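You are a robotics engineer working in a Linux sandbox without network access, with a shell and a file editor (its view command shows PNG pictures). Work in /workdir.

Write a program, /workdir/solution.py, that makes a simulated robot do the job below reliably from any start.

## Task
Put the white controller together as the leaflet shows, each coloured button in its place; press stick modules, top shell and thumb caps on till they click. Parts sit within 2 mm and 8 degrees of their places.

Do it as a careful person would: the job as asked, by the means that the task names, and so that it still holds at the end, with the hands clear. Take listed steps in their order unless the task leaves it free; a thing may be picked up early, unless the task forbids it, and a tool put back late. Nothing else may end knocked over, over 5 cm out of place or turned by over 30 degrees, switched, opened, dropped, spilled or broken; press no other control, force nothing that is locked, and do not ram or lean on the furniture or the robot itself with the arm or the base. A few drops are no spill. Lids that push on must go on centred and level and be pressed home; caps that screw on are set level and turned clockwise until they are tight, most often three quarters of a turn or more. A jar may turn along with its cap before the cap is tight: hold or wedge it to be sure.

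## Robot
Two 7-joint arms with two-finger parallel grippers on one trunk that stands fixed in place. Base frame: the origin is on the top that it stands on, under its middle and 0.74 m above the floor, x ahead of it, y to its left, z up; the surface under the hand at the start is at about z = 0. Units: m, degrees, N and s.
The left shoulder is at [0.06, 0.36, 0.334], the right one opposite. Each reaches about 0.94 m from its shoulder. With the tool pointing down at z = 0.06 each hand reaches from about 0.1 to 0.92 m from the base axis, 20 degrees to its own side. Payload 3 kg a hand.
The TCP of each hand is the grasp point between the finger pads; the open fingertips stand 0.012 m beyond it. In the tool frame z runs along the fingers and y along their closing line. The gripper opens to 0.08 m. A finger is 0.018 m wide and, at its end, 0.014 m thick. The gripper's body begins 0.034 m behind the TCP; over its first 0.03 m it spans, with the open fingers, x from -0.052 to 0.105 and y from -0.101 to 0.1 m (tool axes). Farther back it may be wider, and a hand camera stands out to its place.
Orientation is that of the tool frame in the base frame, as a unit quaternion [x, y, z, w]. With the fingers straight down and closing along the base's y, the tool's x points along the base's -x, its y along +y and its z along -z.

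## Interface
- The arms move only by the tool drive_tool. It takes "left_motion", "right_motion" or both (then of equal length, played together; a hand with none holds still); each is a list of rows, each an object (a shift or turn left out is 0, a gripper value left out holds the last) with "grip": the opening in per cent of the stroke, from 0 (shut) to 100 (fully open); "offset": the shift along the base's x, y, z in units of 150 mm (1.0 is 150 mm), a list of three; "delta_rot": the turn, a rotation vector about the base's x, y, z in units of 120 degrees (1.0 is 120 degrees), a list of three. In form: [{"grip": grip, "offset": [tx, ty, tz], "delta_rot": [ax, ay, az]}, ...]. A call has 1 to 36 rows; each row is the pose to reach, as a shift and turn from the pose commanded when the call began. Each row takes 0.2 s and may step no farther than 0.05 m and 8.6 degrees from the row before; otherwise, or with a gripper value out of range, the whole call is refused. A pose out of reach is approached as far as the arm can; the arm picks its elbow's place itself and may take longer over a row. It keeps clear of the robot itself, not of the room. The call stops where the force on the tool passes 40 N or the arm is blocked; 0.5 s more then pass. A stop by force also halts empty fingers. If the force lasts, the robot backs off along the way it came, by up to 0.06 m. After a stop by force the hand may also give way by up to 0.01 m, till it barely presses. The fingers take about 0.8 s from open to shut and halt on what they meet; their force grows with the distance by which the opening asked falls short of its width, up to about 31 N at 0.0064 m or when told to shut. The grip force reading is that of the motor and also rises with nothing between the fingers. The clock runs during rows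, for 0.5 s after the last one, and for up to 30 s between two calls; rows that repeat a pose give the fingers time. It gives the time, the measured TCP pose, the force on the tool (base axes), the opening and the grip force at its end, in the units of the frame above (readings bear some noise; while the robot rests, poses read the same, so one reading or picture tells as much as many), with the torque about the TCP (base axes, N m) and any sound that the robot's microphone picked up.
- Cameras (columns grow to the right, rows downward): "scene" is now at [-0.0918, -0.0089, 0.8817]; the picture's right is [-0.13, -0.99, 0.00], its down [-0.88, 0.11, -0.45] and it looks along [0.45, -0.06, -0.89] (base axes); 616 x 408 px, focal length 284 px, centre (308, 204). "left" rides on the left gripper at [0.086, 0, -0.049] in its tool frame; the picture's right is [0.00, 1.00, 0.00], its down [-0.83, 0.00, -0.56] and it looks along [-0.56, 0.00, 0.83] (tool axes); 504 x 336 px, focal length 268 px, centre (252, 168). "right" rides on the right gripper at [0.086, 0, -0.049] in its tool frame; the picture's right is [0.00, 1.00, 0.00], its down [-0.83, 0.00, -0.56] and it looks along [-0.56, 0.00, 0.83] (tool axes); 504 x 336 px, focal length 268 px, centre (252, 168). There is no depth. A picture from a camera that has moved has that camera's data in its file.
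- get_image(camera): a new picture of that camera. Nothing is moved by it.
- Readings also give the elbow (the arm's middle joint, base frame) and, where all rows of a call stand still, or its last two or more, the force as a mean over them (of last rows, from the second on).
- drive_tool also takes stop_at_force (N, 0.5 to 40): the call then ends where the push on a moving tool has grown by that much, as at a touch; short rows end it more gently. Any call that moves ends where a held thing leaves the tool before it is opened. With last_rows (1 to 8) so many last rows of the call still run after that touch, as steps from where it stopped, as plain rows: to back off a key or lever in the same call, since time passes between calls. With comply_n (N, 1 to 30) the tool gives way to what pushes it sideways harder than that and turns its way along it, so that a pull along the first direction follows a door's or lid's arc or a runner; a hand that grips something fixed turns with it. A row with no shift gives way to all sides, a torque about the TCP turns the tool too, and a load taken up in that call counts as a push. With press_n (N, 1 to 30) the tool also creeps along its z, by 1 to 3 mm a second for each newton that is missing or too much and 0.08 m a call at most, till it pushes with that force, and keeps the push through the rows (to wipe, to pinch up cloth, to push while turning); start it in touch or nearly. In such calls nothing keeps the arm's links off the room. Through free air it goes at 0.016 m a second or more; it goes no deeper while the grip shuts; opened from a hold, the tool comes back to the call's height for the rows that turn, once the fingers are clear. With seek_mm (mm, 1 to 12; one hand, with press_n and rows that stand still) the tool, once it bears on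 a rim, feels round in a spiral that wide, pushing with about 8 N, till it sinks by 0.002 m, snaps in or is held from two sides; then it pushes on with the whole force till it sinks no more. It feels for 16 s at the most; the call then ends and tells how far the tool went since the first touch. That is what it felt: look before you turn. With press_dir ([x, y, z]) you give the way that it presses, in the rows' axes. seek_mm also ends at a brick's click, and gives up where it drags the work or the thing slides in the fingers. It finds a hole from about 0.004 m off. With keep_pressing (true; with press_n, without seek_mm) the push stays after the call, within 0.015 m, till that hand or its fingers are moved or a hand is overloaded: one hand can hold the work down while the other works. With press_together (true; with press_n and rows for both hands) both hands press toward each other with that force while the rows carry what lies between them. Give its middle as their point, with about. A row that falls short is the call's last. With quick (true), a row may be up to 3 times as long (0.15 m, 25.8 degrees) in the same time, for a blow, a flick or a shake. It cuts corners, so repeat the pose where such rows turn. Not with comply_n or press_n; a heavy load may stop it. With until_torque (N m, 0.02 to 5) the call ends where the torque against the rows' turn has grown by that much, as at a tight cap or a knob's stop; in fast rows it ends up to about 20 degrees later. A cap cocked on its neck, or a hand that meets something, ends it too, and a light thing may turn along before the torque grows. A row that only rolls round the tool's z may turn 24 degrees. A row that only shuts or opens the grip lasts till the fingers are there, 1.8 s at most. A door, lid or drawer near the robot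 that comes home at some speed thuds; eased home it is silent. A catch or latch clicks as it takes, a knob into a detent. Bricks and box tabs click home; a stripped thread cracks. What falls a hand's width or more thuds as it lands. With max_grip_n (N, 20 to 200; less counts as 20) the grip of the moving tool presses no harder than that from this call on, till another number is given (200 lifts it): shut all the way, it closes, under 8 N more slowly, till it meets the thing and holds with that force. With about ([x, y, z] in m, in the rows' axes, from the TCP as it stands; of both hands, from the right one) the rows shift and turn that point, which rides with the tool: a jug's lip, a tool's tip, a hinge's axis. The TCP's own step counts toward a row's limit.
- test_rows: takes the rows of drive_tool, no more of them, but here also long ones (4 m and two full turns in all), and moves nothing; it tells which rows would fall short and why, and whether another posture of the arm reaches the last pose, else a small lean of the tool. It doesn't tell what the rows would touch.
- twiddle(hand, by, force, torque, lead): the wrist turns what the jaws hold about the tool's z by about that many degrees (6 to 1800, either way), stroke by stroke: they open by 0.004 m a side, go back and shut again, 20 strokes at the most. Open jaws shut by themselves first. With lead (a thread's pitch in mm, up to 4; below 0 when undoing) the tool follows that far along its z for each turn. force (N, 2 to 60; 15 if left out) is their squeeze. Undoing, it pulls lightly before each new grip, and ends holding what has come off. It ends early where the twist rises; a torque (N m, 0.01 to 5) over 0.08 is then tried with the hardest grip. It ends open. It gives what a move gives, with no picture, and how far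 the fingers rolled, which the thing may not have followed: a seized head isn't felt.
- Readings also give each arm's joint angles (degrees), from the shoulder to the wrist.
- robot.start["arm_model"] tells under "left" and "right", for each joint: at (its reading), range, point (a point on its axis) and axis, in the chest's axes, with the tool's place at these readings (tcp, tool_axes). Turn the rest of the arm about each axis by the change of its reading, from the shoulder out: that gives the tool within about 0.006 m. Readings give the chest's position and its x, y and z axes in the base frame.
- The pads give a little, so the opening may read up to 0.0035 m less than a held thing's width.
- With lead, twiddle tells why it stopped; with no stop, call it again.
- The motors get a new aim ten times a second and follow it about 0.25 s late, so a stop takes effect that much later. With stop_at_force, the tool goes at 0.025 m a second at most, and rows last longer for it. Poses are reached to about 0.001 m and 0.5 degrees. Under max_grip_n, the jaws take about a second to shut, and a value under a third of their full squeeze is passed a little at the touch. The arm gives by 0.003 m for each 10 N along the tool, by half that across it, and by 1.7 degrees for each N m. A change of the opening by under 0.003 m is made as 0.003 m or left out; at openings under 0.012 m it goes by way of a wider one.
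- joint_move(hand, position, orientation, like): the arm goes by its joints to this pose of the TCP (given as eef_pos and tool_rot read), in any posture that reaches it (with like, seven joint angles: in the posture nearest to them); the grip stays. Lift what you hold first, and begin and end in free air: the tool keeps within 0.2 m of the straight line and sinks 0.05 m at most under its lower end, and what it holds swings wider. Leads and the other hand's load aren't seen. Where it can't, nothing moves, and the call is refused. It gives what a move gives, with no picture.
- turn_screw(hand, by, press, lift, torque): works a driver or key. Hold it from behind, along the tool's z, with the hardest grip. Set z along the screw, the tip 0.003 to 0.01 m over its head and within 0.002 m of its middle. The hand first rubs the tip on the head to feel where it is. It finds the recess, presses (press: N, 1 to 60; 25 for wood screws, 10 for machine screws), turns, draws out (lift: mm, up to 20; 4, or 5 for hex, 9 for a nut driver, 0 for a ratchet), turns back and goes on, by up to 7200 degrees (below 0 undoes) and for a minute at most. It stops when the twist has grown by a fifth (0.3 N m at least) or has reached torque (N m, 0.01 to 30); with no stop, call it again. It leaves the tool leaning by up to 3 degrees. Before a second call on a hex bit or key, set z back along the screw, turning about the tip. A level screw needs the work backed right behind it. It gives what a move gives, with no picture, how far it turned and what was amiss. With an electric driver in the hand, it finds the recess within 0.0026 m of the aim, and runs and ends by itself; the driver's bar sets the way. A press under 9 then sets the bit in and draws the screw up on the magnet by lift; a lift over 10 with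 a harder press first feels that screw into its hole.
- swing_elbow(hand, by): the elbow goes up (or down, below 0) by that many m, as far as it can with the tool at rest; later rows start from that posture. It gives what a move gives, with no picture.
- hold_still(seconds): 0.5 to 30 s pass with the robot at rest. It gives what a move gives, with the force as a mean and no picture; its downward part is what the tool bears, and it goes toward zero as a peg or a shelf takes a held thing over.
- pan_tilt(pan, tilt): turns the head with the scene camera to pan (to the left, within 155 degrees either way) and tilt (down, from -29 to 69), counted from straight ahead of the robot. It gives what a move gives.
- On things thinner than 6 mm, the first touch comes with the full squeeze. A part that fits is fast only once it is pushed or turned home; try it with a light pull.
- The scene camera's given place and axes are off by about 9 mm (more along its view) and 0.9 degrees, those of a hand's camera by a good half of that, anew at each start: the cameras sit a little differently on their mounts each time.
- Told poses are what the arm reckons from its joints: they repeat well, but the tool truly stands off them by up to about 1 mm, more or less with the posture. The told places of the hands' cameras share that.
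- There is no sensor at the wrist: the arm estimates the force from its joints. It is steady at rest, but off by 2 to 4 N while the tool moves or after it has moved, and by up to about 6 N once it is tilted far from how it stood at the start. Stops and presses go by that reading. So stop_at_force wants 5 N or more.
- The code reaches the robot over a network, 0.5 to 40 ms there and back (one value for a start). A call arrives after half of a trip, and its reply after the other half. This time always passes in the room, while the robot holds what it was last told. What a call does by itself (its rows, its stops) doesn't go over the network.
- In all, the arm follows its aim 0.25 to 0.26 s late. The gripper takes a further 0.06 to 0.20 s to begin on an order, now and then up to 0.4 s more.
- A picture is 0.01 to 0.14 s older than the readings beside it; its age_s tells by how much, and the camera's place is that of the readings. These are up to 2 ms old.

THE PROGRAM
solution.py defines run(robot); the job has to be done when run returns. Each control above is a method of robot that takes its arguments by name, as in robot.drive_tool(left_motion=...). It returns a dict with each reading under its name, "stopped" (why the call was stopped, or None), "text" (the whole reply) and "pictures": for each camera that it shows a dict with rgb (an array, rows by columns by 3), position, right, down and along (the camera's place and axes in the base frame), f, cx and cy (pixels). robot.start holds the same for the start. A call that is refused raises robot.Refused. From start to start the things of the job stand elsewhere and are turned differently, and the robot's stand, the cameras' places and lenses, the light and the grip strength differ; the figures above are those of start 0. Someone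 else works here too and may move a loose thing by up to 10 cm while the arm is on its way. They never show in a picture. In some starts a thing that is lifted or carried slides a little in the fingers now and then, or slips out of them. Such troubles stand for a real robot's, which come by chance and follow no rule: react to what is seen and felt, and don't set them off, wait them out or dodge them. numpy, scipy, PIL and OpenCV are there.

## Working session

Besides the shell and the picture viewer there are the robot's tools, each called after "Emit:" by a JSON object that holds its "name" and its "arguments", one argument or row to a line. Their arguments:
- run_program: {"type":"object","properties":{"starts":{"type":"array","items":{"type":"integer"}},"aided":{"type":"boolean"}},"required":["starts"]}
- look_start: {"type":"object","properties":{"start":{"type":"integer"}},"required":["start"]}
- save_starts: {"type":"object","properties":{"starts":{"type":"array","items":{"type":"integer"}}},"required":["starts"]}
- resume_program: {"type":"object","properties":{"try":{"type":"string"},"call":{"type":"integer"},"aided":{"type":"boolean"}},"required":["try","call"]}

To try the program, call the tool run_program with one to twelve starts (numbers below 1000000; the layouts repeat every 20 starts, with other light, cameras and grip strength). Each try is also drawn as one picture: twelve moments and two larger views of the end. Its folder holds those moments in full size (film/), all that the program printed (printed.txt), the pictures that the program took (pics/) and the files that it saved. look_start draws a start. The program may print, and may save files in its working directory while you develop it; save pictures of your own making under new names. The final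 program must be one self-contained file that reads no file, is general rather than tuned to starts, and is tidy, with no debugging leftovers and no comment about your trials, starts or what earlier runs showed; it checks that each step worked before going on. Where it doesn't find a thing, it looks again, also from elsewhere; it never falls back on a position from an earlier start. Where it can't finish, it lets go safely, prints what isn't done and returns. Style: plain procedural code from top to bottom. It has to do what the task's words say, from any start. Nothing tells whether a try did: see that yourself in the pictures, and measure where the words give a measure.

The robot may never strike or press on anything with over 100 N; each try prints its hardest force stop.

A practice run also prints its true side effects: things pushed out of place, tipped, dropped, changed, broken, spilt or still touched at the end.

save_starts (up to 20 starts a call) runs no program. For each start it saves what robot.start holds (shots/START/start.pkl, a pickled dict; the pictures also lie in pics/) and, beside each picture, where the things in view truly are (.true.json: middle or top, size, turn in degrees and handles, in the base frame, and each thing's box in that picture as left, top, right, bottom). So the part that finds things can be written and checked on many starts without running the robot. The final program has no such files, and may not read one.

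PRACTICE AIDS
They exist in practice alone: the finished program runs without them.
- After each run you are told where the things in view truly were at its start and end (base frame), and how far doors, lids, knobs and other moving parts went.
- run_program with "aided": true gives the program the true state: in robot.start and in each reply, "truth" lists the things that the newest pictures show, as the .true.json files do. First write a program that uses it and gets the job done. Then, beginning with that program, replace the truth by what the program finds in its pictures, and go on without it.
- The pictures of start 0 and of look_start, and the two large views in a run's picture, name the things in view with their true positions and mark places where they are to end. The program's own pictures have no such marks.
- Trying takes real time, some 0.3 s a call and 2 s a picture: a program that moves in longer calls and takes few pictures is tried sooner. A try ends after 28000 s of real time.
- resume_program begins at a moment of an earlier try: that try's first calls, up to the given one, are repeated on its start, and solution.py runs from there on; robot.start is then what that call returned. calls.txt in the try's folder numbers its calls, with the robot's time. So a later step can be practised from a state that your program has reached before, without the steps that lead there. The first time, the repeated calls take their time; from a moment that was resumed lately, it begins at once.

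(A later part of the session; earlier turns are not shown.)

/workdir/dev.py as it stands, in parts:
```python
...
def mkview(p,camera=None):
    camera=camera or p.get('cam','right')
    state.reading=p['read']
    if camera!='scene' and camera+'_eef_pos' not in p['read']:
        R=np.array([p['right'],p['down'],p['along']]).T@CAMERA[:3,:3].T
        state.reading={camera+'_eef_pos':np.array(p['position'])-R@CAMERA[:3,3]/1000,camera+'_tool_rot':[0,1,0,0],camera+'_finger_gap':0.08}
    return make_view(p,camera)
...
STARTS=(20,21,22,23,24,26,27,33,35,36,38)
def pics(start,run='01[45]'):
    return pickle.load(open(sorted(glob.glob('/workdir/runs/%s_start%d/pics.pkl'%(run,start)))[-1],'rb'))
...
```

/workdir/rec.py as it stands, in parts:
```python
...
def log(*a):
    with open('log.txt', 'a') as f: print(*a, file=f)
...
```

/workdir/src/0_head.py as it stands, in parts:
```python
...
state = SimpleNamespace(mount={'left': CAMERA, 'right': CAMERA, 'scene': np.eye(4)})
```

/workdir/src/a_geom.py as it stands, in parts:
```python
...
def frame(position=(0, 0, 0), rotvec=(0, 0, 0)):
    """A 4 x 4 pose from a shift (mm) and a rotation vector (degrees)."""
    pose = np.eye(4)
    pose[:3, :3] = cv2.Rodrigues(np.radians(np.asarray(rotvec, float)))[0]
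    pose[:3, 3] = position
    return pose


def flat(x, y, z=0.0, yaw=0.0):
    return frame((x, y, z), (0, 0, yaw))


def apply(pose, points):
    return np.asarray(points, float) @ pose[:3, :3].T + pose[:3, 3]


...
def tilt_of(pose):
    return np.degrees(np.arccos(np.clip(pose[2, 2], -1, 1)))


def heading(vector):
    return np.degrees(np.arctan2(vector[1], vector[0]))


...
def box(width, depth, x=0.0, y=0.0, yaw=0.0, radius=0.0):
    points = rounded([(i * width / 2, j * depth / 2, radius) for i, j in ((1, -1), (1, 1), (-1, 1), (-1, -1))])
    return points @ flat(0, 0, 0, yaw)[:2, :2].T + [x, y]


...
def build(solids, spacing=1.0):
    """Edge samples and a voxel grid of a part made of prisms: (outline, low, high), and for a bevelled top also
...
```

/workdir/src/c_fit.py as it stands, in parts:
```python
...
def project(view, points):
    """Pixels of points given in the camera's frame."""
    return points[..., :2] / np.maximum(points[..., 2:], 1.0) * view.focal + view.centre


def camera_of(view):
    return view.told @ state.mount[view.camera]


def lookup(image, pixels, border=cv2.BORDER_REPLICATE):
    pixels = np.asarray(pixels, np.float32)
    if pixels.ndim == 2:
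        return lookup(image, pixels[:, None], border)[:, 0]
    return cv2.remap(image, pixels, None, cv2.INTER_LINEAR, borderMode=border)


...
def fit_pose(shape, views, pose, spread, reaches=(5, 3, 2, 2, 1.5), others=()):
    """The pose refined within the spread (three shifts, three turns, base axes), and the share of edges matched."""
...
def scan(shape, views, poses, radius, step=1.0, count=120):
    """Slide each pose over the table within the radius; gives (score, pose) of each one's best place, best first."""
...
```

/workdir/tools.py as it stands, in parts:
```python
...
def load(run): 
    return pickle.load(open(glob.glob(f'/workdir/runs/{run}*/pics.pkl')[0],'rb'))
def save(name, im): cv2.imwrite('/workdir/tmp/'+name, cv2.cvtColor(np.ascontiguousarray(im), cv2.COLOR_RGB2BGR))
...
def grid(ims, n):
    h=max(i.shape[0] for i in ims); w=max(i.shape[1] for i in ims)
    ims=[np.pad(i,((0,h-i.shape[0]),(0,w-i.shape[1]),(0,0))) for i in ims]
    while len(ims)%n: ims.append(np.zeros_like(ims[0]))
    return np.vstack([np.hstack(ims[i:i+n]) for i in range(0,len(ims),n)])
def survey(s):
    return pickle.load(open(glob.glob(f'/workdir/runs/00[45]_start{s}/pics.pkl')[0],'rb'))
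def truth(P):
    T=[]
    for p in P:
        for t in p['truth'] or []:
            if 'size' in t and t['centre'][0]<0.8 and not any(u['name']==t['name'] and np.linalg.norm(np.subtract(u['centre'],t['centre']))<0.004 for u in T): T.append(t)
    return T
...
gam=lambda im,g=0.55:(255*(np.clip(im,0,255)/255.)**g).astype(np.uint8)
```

```bash
cd /workdir && cat >> dev.py <<'E'
def setup(s):
    c=pickle.load(open('/workdir/cal.pkl','rb'))[s]; state.mount.update(c['mount']); return pics(s),c['base']
E
cat > t1.py <<'E'
from dev import *
sheet=build([(box(420,297,0,148.5),-3,0)],4.0)
for s in (20,22,23,38,35):
    P,base=setup(s); V=[mkview(p) for p in P if p['name'] in('leaflet','dots')]
    t=[t for t in truth(P) if 'leaflet' in t['name']][0]
    pose=flat(1000*t['centre'][0]-95,1000*t['centre'][1],1,t['yaw'])@frame(rotvec=(63,0,0))
    pose=scan(sheet,V,[pose],20)[0][1]
    pose,m=fit_pose(sheet,V,pose,[5,5,2,1,1,1],(8,5,3,2,2)); print(pose[:3,3],tilt_of(pose),heading(pose[:2,0]),m,t['centre'],t['yaw'])
u,v=np.meshgrid(np.arange(-230,230,.5),np.arange(310,-15,-.5))
X=apply(pose,np.dstack([u,v,0*u]))
ims=[]
for w in V[1:]:
    px=project(w,apply(inv(camera_of(w)),X)); im=lookup(w.rgb,px,cv2.BORDER_CONSTANT).copy(); ims.append(im)
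    for a in range(-200,201,50):
        for b in range(0,301,50): cv2.drawMarker(im,((a+230)*2,(310-b)*2),(255,0,0),cv2.MARKER_CROSS,7)
save('leaf.png',grid(ims,2))
g=ims[0].astype(float).mean(2)
from scipy.signal import find_peaks
for name,prof,ax in (('rows',np.median(g[:,60:860],1),v[:,0]),('cols',np.median(g[110:420],0),u[0]),('cols low',np.median(g[450:590],0),u[0])):
    print(name,ax[find_peaks(-prof,prominence=6)[0]])
E
python t1.py
```

```text
[523.81  47.7    5.99] 59.75546566512593 -87.77318368943722 0.7289246599972701 [0.614, 0.053, 0.133] -87.0
[509.84  47.15   9.87] 59.37825501422029 -89.38545836069612 0.7167654852917541 [0.609, 0.046, 0.133] -90.0
[500.89  66.67   8.88] 59.6831705755406 -91.7951398116262 0.620093148710408 [0.599, 0.065, 0.133] -92.0
[465.47  28.88   2.11] 60.73927603074029 -90.57288506551801 0.6720514314640603 [0.56, 0.03, 0.133] -90.0
[526.7   21.68   5.09] 60.571602638771836 -90.70344627740961 0.6702076933903878 [0.614, 0.026, 0.133] -90.0
rows [287.  265.  212.5 211.  177.5 165.  123.5 117.   88.5  37.5  -1.5 -10. ]
cols [-207.  -182.  -177.  -150.  -139.  -124.  -105.5 -100.   -96.5  -79.5  -66.5  -54.   -49.   -42.5  -33.5   -3.5   29.    42.    50.    73.5   80.5   99.   139.5  189.5  200. ]
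cols low [-208.5 -107.5  -93.   -58.5   -3.5  146.5  201.   212.5]
```

View /workdir/tmp/leaf.png

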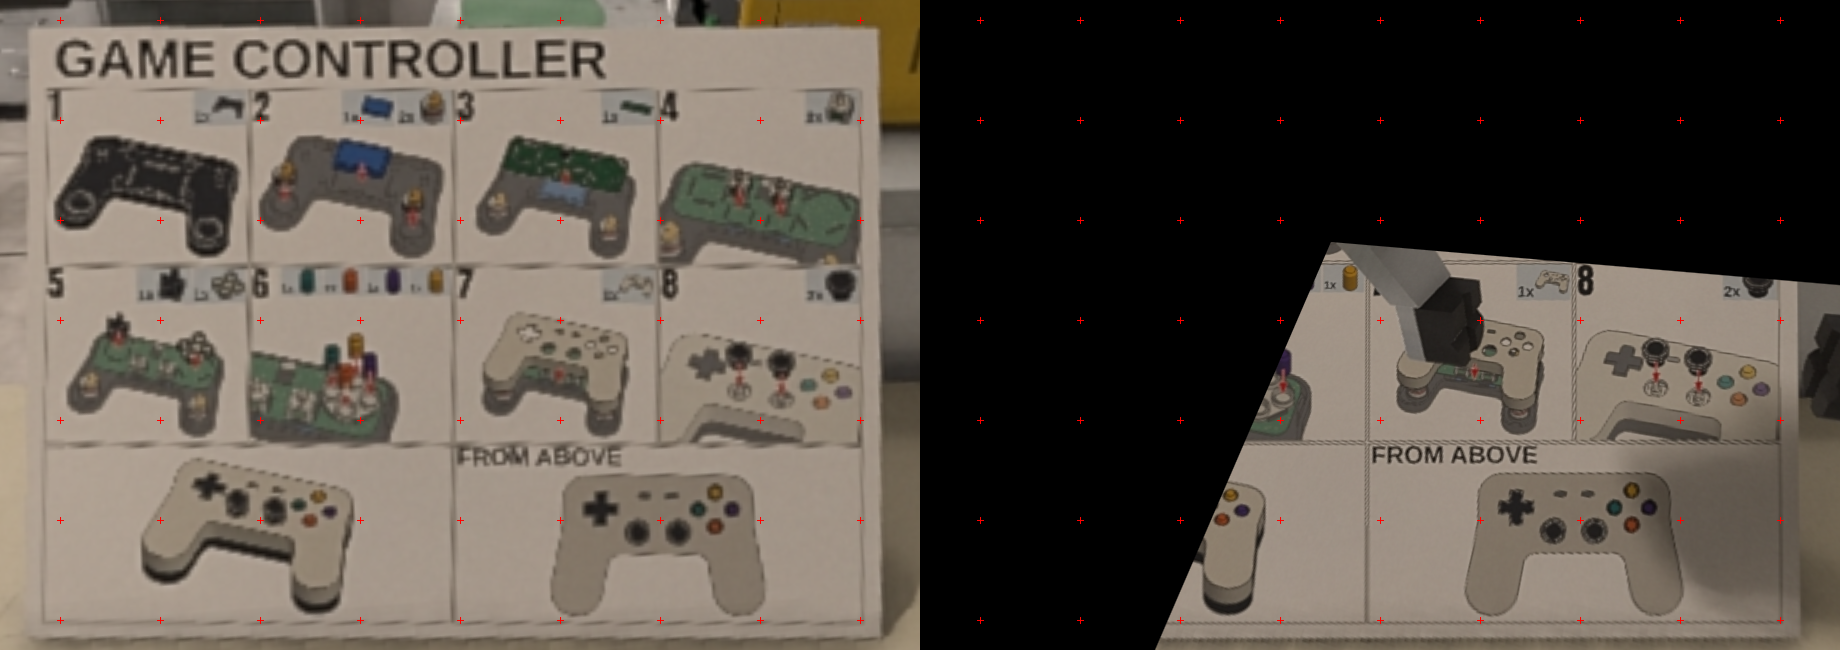

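```bash
cd /workdir && cat > t1.py <<'E'
from dev import *
from scipy.signal import find_peaks
def sheet_model(rows,w=100.8):
    return build([(box(420,297,0,148.5),-2,0)]+[(box(2*w*n,b-a,x*w,(a+b)/2),-0.1,0) for a,b,xs,n in ((rows[0],rows[1],(-1,1),1),(rows[1],rows[2],(-1.5,-.5,.5,1.5),.5),(rows[2],rows[3],(-1.5,-.5,.5,1.5),.5)) for x in xs],6.0)
rows=[7,94,181,267]
u,v=np.meshgrid(np.arange(-230,230,.25),np.arange(310,-15,-.25))
for it in range(2):
  sheet=sheet_model(rows); R=[]
  for s in STARTS:
    P,base=setup(s); V=[mkview(p) for p in P if p['name'] in('leaflet',)]
    t=[t for t in truth(P) if 'leaflet' in t['name']][0]
    guess=base@flat(0,177,-7)
    t0=time.time()
    found=scan(sheet,V,[guess@flat(0,0,0,y)@frame(rotvec=(63,0,0)) for y in range(-12,13,3)],120,4,300); pose=found[0][1]
    pose,m=fit_pose(sheet,V,pose,[5,5,.3,.1,.3,1],(5,3,2,2))
    X=apply(pose,np.dstack([u,v,0*u])); w=V[1]
    g=lookup(w.rgb,project(w,apply(inv(camera_of(w)),X)),cv2.BORDER_CONSTANT).astype(float).mean(2)
    prof=np.percentile(g[:,120:1720],80,axis=1); r=[v[:,0][np.argmin(np.where(abs(v[:,0]-a)<4,prof,999))] for a in rows]; R.append(r)
    if it: print(s,pose[:3,3],round(tilt_of(pose),1),round(heading(pose[:2,0]),1),round(m,2),round(found[0][0],2),t['centre'],t['yaw'],r,round(time.time()-t0,1))
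  rows=np.median(R,0); print(rows)
ims=[]
u,v=np.meshgrid(np.arange(100,160,.2),np.arange(90,30,-.2))
for s in STARTS:
    P,base=setup(s); V=[mkview(p) for p in P if p['name'] in('leaflet','dots')]
    pose=scan(sheet,V[:2],[base@flat(0,177,-7,y)@frame(rotvec=(63,0,0)) for y in range(-6,7,3)],80,4,300)[0][1]
    pose,m=fit_pose(sheet,V,pose,[5,5,.3,.1,.3,1],(5,3,2,2)); w=V[2]
    im=lookup(w.rgb,project(w,apply(inv(camera_of(w)),apply(pose,np.dstack([u,v,0*u]))))).copy(); ims.append(im); cv2.drawMarker(im,(150,150),(255,0,0),cv2.MARKER_CROSS,7)
save('o.png',grid(ims,4))
E
python t1.py
```

```text
[  4.75  94.   182.25 268.25]
20 [523.53  49.51   2.31] 62.4 -86.6 0.67 0.47 [0.614, 0.053, 0.133] -87.0 [np.float64(2.75), np.float64(92.75), np.float64(181.0), np.float64(266.75)] 1.4
21 [523.77 -98.92   2.29] 62.0 -89.2 0.64 0.44 [0.613, -0.098, 0.133] -90.0 [np.float64(2.5), np.float64(92.25), np.float64(181.0), np.float64(267.75)] 1.3
22 [518.73  47.45   3.36] 62.1 -89.9 0.63 0.44 [0.609, 0.046, 0.133] -90.0 [np.float64(2.75), np.float64(92.75), np.float64(181.25), np.float64(267.75)] 1.5
23 [508.4   65.48   3.09] 62.3 -92.0 0.61 0.39 [0.599, 0.065, 0.133] -92.0 [np.float64(3.0), np.float64(92.75), np.float64(181.0), np.float64(267.0)] 1.3
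24 [516.83  16.9    2.2 ] 62.5 -89.9 0.58 0.41 [0.608, 0.016, 0.133] -90.0 [np.float64(3.0), np.float64(93.25), np.float64(182.25), np.float64(268.25)] 1.4
26 [525.4  -10.59   1.65] 62.3 -92.0 0.51 0.38 [0.616, -0.013, 0.133] -91.0 [np.float64(2.75), np.float64(93.75), np.float64(182.25), np.float64(268.5)] 1.4
27 [524.09 -11.09   2.51] 62.1 -87.6 0.59 0.43 [0.615, -0.006, 0.133] -88.0 [np.float64(3.25), np.float64(94.5), np.float64(181.5), np.float64(268.5)] 1.4
33 [531.79  36.88   2.56] 62.2 -90.7 0.51 0.39 [0.621, 0.034, 0.133] -90.0 [np.float64(2.25), np.float64(92.5), np.float64(180.75), np.float64(268.0)] 1.5
35 [524.92  23.55   2.23] 62.2 -90.4 0.63 0.44 [0.614, 0.026, 0.133] -90.0 [np.float64(2.5), np.float64(92.25), np.float64(181.0), np.float64(267.25)] 1.3
36 [527.06  54.89   2.72] 62.1 -87.4 0.58 0.44 [0.618, 0.06, 0.133] -88.0 [np.float64(5.0), np.float64(94.5), np.float64(182.0), np.float64(269.0)] 1.3
38 [469.41  30.29   3.45] 61.9 -90.5 0.68 0.45 [0.56, 0.03, 0.133] -90.0 [np.float64(3.0), np.float64(92.75), np.float64(181.25), np.float64(267.25)] 1.3
[  2.75  92.75 181.25 267.75]
```

View /workdir/tmp/o.png

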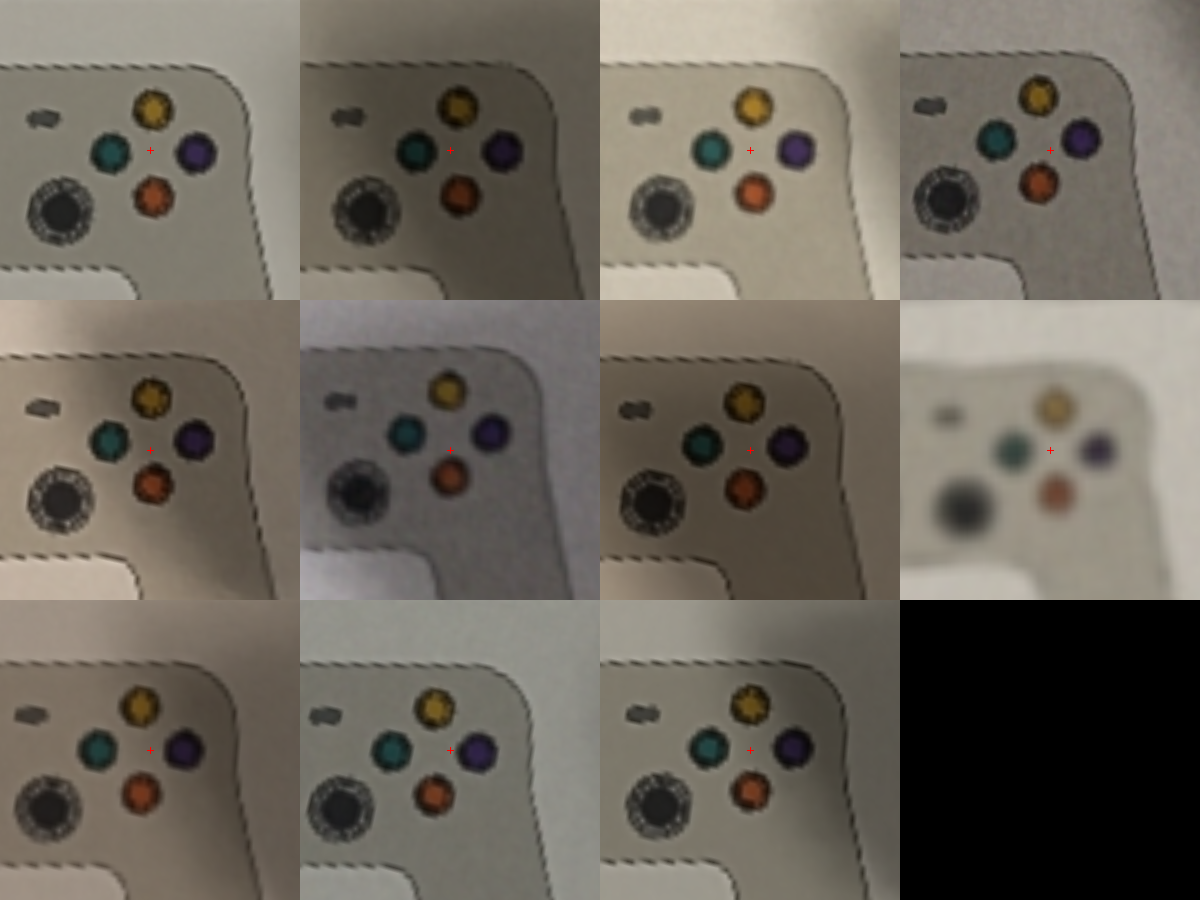

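```bash
cd /workdir && cat >> dev.py <<'E'
def all_truth(s):
    T=truth(survey(s%20))
    return [t for t in T if 'leaflet' not in t['name'] and 'tray' not in t['name']]
E
cat > t1.py <<'E'
from dev import *
stats={}
for s in STARTS:
    P,base=setup(s); V=[mkview(p) for p in P if p['name']=='survey']; T=all_truth(s)
    for v in V:
        L=np.log(cv2.GaussianBlur(v.rgb.astype(np.float32),(0,0),1.0)+6)
        def feat(l): return np.array([l.mean(),l[0]-l[1],l[2]-l[1]])
        fing=feat(np.median(np.vstack([L[325:335,10:50].reshape(-1,3),L[325:335,455:495].reshape(-1,3)]),0))
        def at(X):
            px=project(v,apply(inv(camera_of(v)),X)); 
            if lookup(v.free,px[None],cv2.BORDER_CONSTANT)[0]<0.99: return None
            return feat(lookup(L,px[None])[0])
        tr=[at(apply(base,(a,b,0))) for a in range(-250,251,25) for b in range(-110,120,25)]; tr=np.median([a for a in tr if a is not None],0)
        tb=[at(apply(base,(a,b,-8))) for a in range(-250,251,25) for b in (-150,-180)]; tb=[a for a in tb if a is not None]
        stats.setdefault('finger',[]).append(fing); stats.setdefault('tray',[]).append(tr); stats.setdefault('finger-tray',[]).append(fing-tr)
        if tb: stats.setdefault('table',[]).append(np.median(tb,0)-tr)
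        for t in T:
            X=1000*np.array(t['centre']); X[2]=1000*t['foot_top_z'][1]-2
            if 'shell' in t['name']: X=apply(flat(*X,t['yaw']),(0,22,0))
            if 'lower' in t['name']: X[2]=10
            if 'battery' in t['name']: X=apply(flat(*X,t['yaw']),(0,12,2))
            if 'board' in t['name']: X=apply(flat(*X,t['yaw']),(-42,4,-1))
            if 'motor' in t['name']: X=apply(flat(*X,t['yaw']),(4,0,2))
            f=at(X)
            if f is not None and t['tilt']<10: stats.setdefault(t['name'],[]).append(f-tr)
for k,a in stats.items(): a=np.array(a); print('%-20s'%k,len(a),np.percentile(a,5,0),np.median(a,0),np.percentile(a,95,0))
P,base=setup(23); V=[mkview(p) for p in P if p['name']=='cal']
u,w=np.meshgrid(np.arange(-100,100,.25),np.arange(50,-50,-.25)); X=apply(base,np.dstack([u,w,0*u+7]))
ims=[gam(lookup(v.rgb,project(v,apply(inv(camera_of(v)),X)),cv2.BORDER_CONSTANT)).copy() for v in (V[1],V[3])]
for im in ims:
    for a in range(-90,91,10):
        for b in range(-40,41,10): cv2.drawMarker(im,((a+100)*4,(50-b)*4),(255,0,0),cv2.MARKER_CROSS,9 if a==0 or b==0 else 3)
save('o.png',grid(ims,2))
E
python t1.py
```

```text
finger               55 [ 4.52 -0.04 -0.18] [ 4.83  0.03 -0.06] [5.39 0.1  0.03]
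tray                 55 [ 4.42 -0.06 -0.03] [ 4.8  -0.01  0.02] [5.07 0.04 0.11]
finger-tray          55 [-0.14  0.01 -0.17] [ 0.14  0.02 -0.08] [ 0.43  0.07 -0.04]
table                54 [ 0.01  0.06 -0.19] [ 0.17  0.07 -0.18] [ 0.27  0.08 -0.17]
rumble motor         38 [-0.58  0.2  -0.92] [-0.19  0.27 -0.87] [ 0.49  0.28 -0.71]
controller battery   25 [-0.44 -0.6   0.33] [-0.27 -0.46  0.47] [-0.05 -0.22  0.52]
direction pad        14 [-1.   -0.01 -0.01] [-0.59  0.01  0.01] [-0.43  0.03  0.03]
orange button        15 [-0.39  0.6  -1.  ] [-0.33  0.64 -0.88] [-0.09  0.68 -0.54]
thumb cap            49 [-1.22  0.01 -0.04] [-1.02  0.03 -0.02] [-0.77  0.05  0.01]
lower shell          24 [-0.94 -0.   -0.01] [-0.74  0.01  0.02] [-0.01  0.02  0.04]
yellow button        24 [-0.38  0.22 -1.87] [-0.21  0.26 -1.53] [ 0.25  0.29 -0.87]
purple button        25 [-0.45  0.23  0.49] [-0.31  0.33  0.66] [0.12 0.36 0.71]
teal button          24 [-0.46 -0.99 -0.02] [-0.43 -0.82 -0.01] [ 0.01 -0.6  -0.  ]
controller board     17 [-0.91 -1.   -0.44] [-0.71 -0.75 -0.4 ] [-0.33 -0.36 -0.26]
top shell            22 [ 0.38  0.03 -0.08] [ 0.44  0.04 -0.07] [ 0.56  0.05 -0.06]
button pad           13 [-0.1   0.01 -0.08] [ 0.2   0.02 -0.07] [ 0.33  0.02 -0.07]
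stick module         22 [ 0.2   0.03 -0.09] [ 0.31  0.04 -0.08] [ 0.57  0.05 -0.07]
```

```bash
cd /workdir && ls && wc -l src/*.py exp/*.py dev.py tools.py rec.py && cat mk.sh
```

```text
ba.py
cal.pkl
cal0.npy
dev.py
exp
lib0.py
lib1.py
m1.py
m2.py
m3.py
mk.sh
mount008.npy
mount009.npy
pics
rec.py
runs
shots
solution.py
src
start0
sweep.py
t0.py
t1.py
tmp
tools.py
   15 src/0_head.py
  133 src/a_geom.py
   27 src/b_models.py
  163 src/c_fit.py
  116 src/d_arm.py
   38 exp/e1.py
   85 exp/e2.py
   79 exp/e3.py
   29 exp/e4.py
   15 exp/e5.py
   26 exp/e6.py
   19 exp/e7.py
   50 dev.py
   52 tools.py
   25 rec.py
  872 total
#!/bin/bash
# usage: mk.sh experiment.py  -> solution.py (library + recorder + experiment)
cd /workdir
(for f in src/[0a-y]_*.py; do cat $f; echo; echo; done; cat rec.py; cat $1) > solution.py
python -c "import ast;ast.parse(open('solution.py').read())"
```

```bash
cd /workdir && cat src/0_head.py src/a_geom.py src/b_models.py
```

```text
from types import SimpleNamespace

import cv2
import numpy as np
from numpy.linalg import inv, norm
from scipy import ndimage
from scipy.optimize import least_squares
from scipy.spatial.transform import Rotation

VOXEL = 0.4
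EDGE_WEIGHT = 1.0
SIDE = {'left': 1, 'right': -1}
DOWN = np.diag([-1.0, 1.0, -1.0, 1.0])
CAMERA = np.array([[0, -0.8271, -0.5621, 86], [1, 0, 0, 0], [0, -0.5621, 0.8271, -49], [0, 0, 0, 1]])
state = SimpleNamespace(mount={'left': CAMERA, 'right': CAMERA, 'scene': np.eye(4)})
# ---------------------------------------------------------------- geometry

def frame(position=(0, 0, 0), rotvec=(0, 0, 0)):
    """A 4 x 4 pose from a shift (mm) and a rotation vector (degrees)."""
    pose = np.eye(4)
    pose[:3, :3] = cv2.Rodrigues(np.radians(np.asarray(rotvec, float)))[0]
    pose[:3, 3] = position
    return pose


def flat(x, y, z=0.0, yaw=0.0):
    return frame((x, y, z), (0, 0, yaw))


def apply(pose, points):
    return np.asarray(points, float) @ pose[:3, :3].T + pose[:3, 3]


def rotvec_of(pose):
    return Rotation.from_matrix(pose[:3, :3]).as_rotvec(degrees=True)


def yaw_of(pose):
    return np.degrees(np.arctan2(pose[1, 0] - pose[0, 1], pose[0, 0] + pose[1, 1]))


def tilt_of(pose):
    return np.degrees(np.arccos(np.clip(pose[2, 2], -1, 1)))


def heading(vector):
    return np.degrees(np.arctan2(vector[1], vector[0]))


def wrap(angle, period=360.0):
    return (angle + period / 2) % period - period / 2


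def unit(vectors):
    return vectors / np.maximum(norm(vectors, axis=-1, keepdims=True), 1e-9)


def nudged(pose, change, pivot=(0, 0, 0)):
    """The pose shifted by change[:3] and turned by change[3:6] about one of its own points, in the outer axes."""
    centre = apply(pose, pivot)
    return frame(centre + change[:3], change[3:6]) @ frame(-centre) @ pose


# ---------------------------------------------------------------- shapes of the parts

def rounded(corners):
    """The outline through corners (x, y, radius), listed anticlockwise."""
    corners = np.array(corners, float)
    points = []
    for before, (x, y, radius), after in zip(np.roll(corners, 1, 0), corners, np.roll(corners, -1, 0)):
        into, out = unit(np.array([x, y]) - before[:2]), unit(after[:2] - [x, y])
        bend = wrap(heading(out) - heading(into))
        inward = np.sign(bend) * np.array([-into[1], into[0]])
        centre = [x, y] - into * radius * np.tan(np.radians(abs(bend)) / 2) + inward * radius
        for share in np.linspace(0, 1, int(abs(bend) / 10) + 2 if radius else 1):
            angle = np.radians(heading(-inward) + share * bend)
            points.append(centre + radius * np.array([np.cos(angle), np.sin(angle)]))
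    points = np.array(points)
    return points[norm(points - np.roll(points, 1, 0), axis=1) > 0.02]


def circle(radius, x=0.0, y=0.0):
    angles = np.linspace(0, 2 * np.pi, 40, endpoint=False)
    return np.c_[x + radius * np.cos(angles), y + radius * np.sin(angles)]


def box(width, depth, x=0.0, y=0.0, yaw=0.0, radius=0.0):
    points = rounded([(i * width / 2, j * depth / 2, radius) for i, j in ((1, -1), (1, 1), (-1, 1), (-1, -1))])
    return points @ flat(0, 0, 0, yaw)[:2, :2].T + [x, y]


def cross(reach, half, x=0.0):
    arm = np.array([[reach, -half], [reach, half], [half, half]])
    return np.vstack([arm @ flat(0, 0, 0, yaw)[:2, :2].T for yaw in (0, 90, 180, 270)]) + [x, 4 if x else 0]


def inset(outline, by):
    along = unit(unit(np.roll(outline, -1, 0) - outline) + unit(outline - np.roll(outline, 1, 0)))
    return outline + by * np.c_[-along[:, 1], along[:, 0]]


def ribs(x, y, span, length, low, high, yaw=0.0):
    """The four ribs of a square socket, their middles span apart."""
    return [(box(1.5, length, *apply(flat(x, y, 0, yaw + side), (span / 2, 0, 0))[:2], yaw + side), low, high)
            for side in (0, 90, 180, 270)]


def edge_samples(solid, spacing):
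    """Rows of point, tangent, the normals of the two faces that meet there, and whether they meet sharply."""
    outline, low, high, rise, bevel = (*solid, 0.0, 0.0)[:5]
    sides = unit(np.roll(outline, -1, 0) - outline) @ [[0, -1, 0], [1, 0, 0]]
    up = np.tile([0.0, 0.0, 1.0], (len(outline), 1))
    slopes = unit(sides * rise + up * bevel)
    rims = [(outline, low, sides, -up), (inset(outline, bevel), high, slopes if rise else sides, up)]
    rows = []
    for rim, z, first, second in rims + ([(outline, high - rise, sides, slopes)] if rise else []):
        loop = np.c_[np.vstack([rim, rim[:1]]), np.full(len(rim) + 1, z)]
        lengths = np.r_[0, np.cumsum(norm(np.diff(loop, axis=0), axis=1))]
        for s in np.arange(spacing / 2, lengths[-1], spacing):
            k = np.searchsorted(lengths, s) - 1
            tangent = unit(loop[k + 1] - loop[k])
            rows.append(np.r_[loop[k] + tangent * (s - lengths[k]), tangent, first[k], second[k], first[k] @ second[k] < 0.8, GROUP(z)])
    for corner, side, before in zip(outline, sides, np.roll(sides, 1, 0)):
        for z in np.arange(low + 0.9, high - rise - 0.5, spacing) if high - low > 2.5 else ():
            rows.append(np.r_[corner, z, 0, 0, 1, side, before, side @ before < 0.8, 99])
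    return np.array(rows)


def build(solids, spacing=1.0):
    """Edge samples and a voxel grid of a part made of prisms: (outline, low, high), and for a bevelled top also
    the bevel's height and width. Clockwise outlines are holes."""
    rows = np.vstack([edge_samples(solid, spacing) + np.r_[np.zeros(13), 100 * k] for k, solid in enumerate(solids)])
    least, most = rows[:, :3].min(0), rows[:, :3].max(0)
    grid = np.zeros(((most - least + 2) / VOXEL).astype(int)[::-1], np.uint8)
    for solid in solids:
        outline, low, high, rise, bevel = (*solid, 0.0, 0.0)[:5]
        filled = cv2.contourArea(outline.astype(np.float32), True) > 0
        for z, layer in zip(least[2] - 1 + VOXEL * np.arange(len(grid)), grid):
            if low - VOXEL / 2 <= z <= high + VOXEL / 2:
                cut = inset(outline, np.interp(z, [high - rise, high], [0, bevel])) if rise else outline
                cv2.fillPoly(layer, [np.round((cut - least[:2] + 1) / VOXEL * 16).astype(np.int32)], int(filled), shift=4)
    return SimpleNamespace(points=rows[:, :3], tangents=rows[:, 3:6], first=rows[:, 6:9], second=rows[:, 9:12],
                           sharp=rows[:, 12] > 0, group=rows[:, 13].astype(int), corner=least - 1,
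                           grid=ndimage.binary_erosion(grid), middle=(least + most) / 2, size=most - least)


def GROUP(z):
    return int(round(z * 2)) + 4
def make_shapes():
    half = [(35.6, -29, 8), (45.0, -77.3, 18.95), (82.3, -70.0, 18.95), (70, -6.5, 20), (70, 29, 17)]
    outline = rounded(half + [(-x, y, radius) for x, y, radius in half[::-1]])
    lower = [(outline, 0, 12.6), (inset(outline, 2.4)[::-1], 2.9, 12.6)]
    for x in (-58.5, 58.5):
        lower += [(circle(12.6, x, -48), 2.9, 8.5), (circle(10.5, x, -48)[::-1], 2.9, 8.5, 0.8, 0.7)]
    lower += [(circle(3.5, x, y), 2.9, 13.7) for x, y in ((-54, 9), (54, 9), (-31.8, -18), (31.8, -18))]
    lower += [(circle(3.9, x, 20), 2.9, 13.7) for x in (-30, 24)] + [(circle(1.5, x, 20), 13.7, 19.5) for x in (-30, 24)]
    lower += [(box(32, 1.4, 0, y), 2.9, 6.2) for y in (-19.3, 13.3)] + [(box(1.4, 21, x, -3), 2.9, 6.2) for x in (-24.6, 24.6)]
    lower += [(box(14, 2, 0, -25.3), 9.3, 16.6)] + [(box(12, 2, x, 25.2), 9.3, 16.6) for x in (-44, 44)] + [(box(2, 12, x, 3), 9.3, 16.6) for x in (-66.1, 66.1)]
    top = [(outline, 0, 18.3), (cross(12.8, 4.7, -42)[::-1], 15.7, 18.3)] + [(circle(7.9, x, -13)[::-1], 15.7, 18.3) for x in (-15, 15)]
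    top += [(circle(5.5, x, y)[::-1], 15.7, 18.3) for x, y in ((29.5, 4), (54.5, 4), (42, 16.5), (42, -8.5))]
    board = [(box(126.3, 46.3, 0, 0.22, radius=10), 1.3, 3.6)] + [(circle(2.1, x, 20)[::-1], 1.3, 3.6) for x in (-30, 24)]
    board += ribs(-42, 4, 24.6, 15, 3.6, 6.1) + ribs(-15, -13, 18.3, 11, 3.6, 5.6) + ribs(15, -13, 18.3, 11, 3.6, 5.6) + ribs(42, 4, 35.4, 14, 3.6, 6.1, 45)
    board += [(box(11, 11, -3, 11), 3.6, 4.2), (box(9, 6, -3, 20), 3.6, 4.6)]
    weight = circle(8.4)[np.r_[-11:12]] + 0.0
    weight[[0, -1], 0] = -2.0
    motor = [(circle(10), 0, 18, 0.7, 0.7), (circle(10.02), 10.5, 14.2), (weight, 19, 23.5)]
    module = [(box(16, 16), 0, 11.5), (box(9, 16.1), 3, 10), (box(16.1, 9), 3, 10), (box(12, 12), 11.5, 12), (circle(3.4), 12, 15.5), (circle(2.0), 15.5, 22)]
    pad = [(box(32.7, 32.7, yaw=45, radius=7.4), 0, 2)]
    for x, y in ((12.5, 0), (0, 12.5), (-12.5, 0), (0, -12.5)):
        pad += [(circle(7.2, x, y), 2, 6.3), (circle(5.0, x, y)[::-1], 2, 6.3, 0.8, 0.7)]
    return {'lower shell': build(lower, 2.0), 'top shell': build(top, 2.0), 'board': build(board, 1.5),
            'battery': build([(box(46, 30, radius=0.5), 0, 8)]), 'motor': build(motor), 'module': build(module, 0.7),
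            'direction pad': build([(box(22.2, 22.2, radius=1.5), 0, 2.5), (cross(12, 4), 2.5, 18.5)]), 'button pad': build(pad),
            'button': build([(circle(4.5), 0, 17, 2.0, 1.0)], 0.7),
            'cap': build([(circle(6), 0, 10), (circle(9.5), 10, 14.4, 1.5, 1.4)], 0.7)}
```

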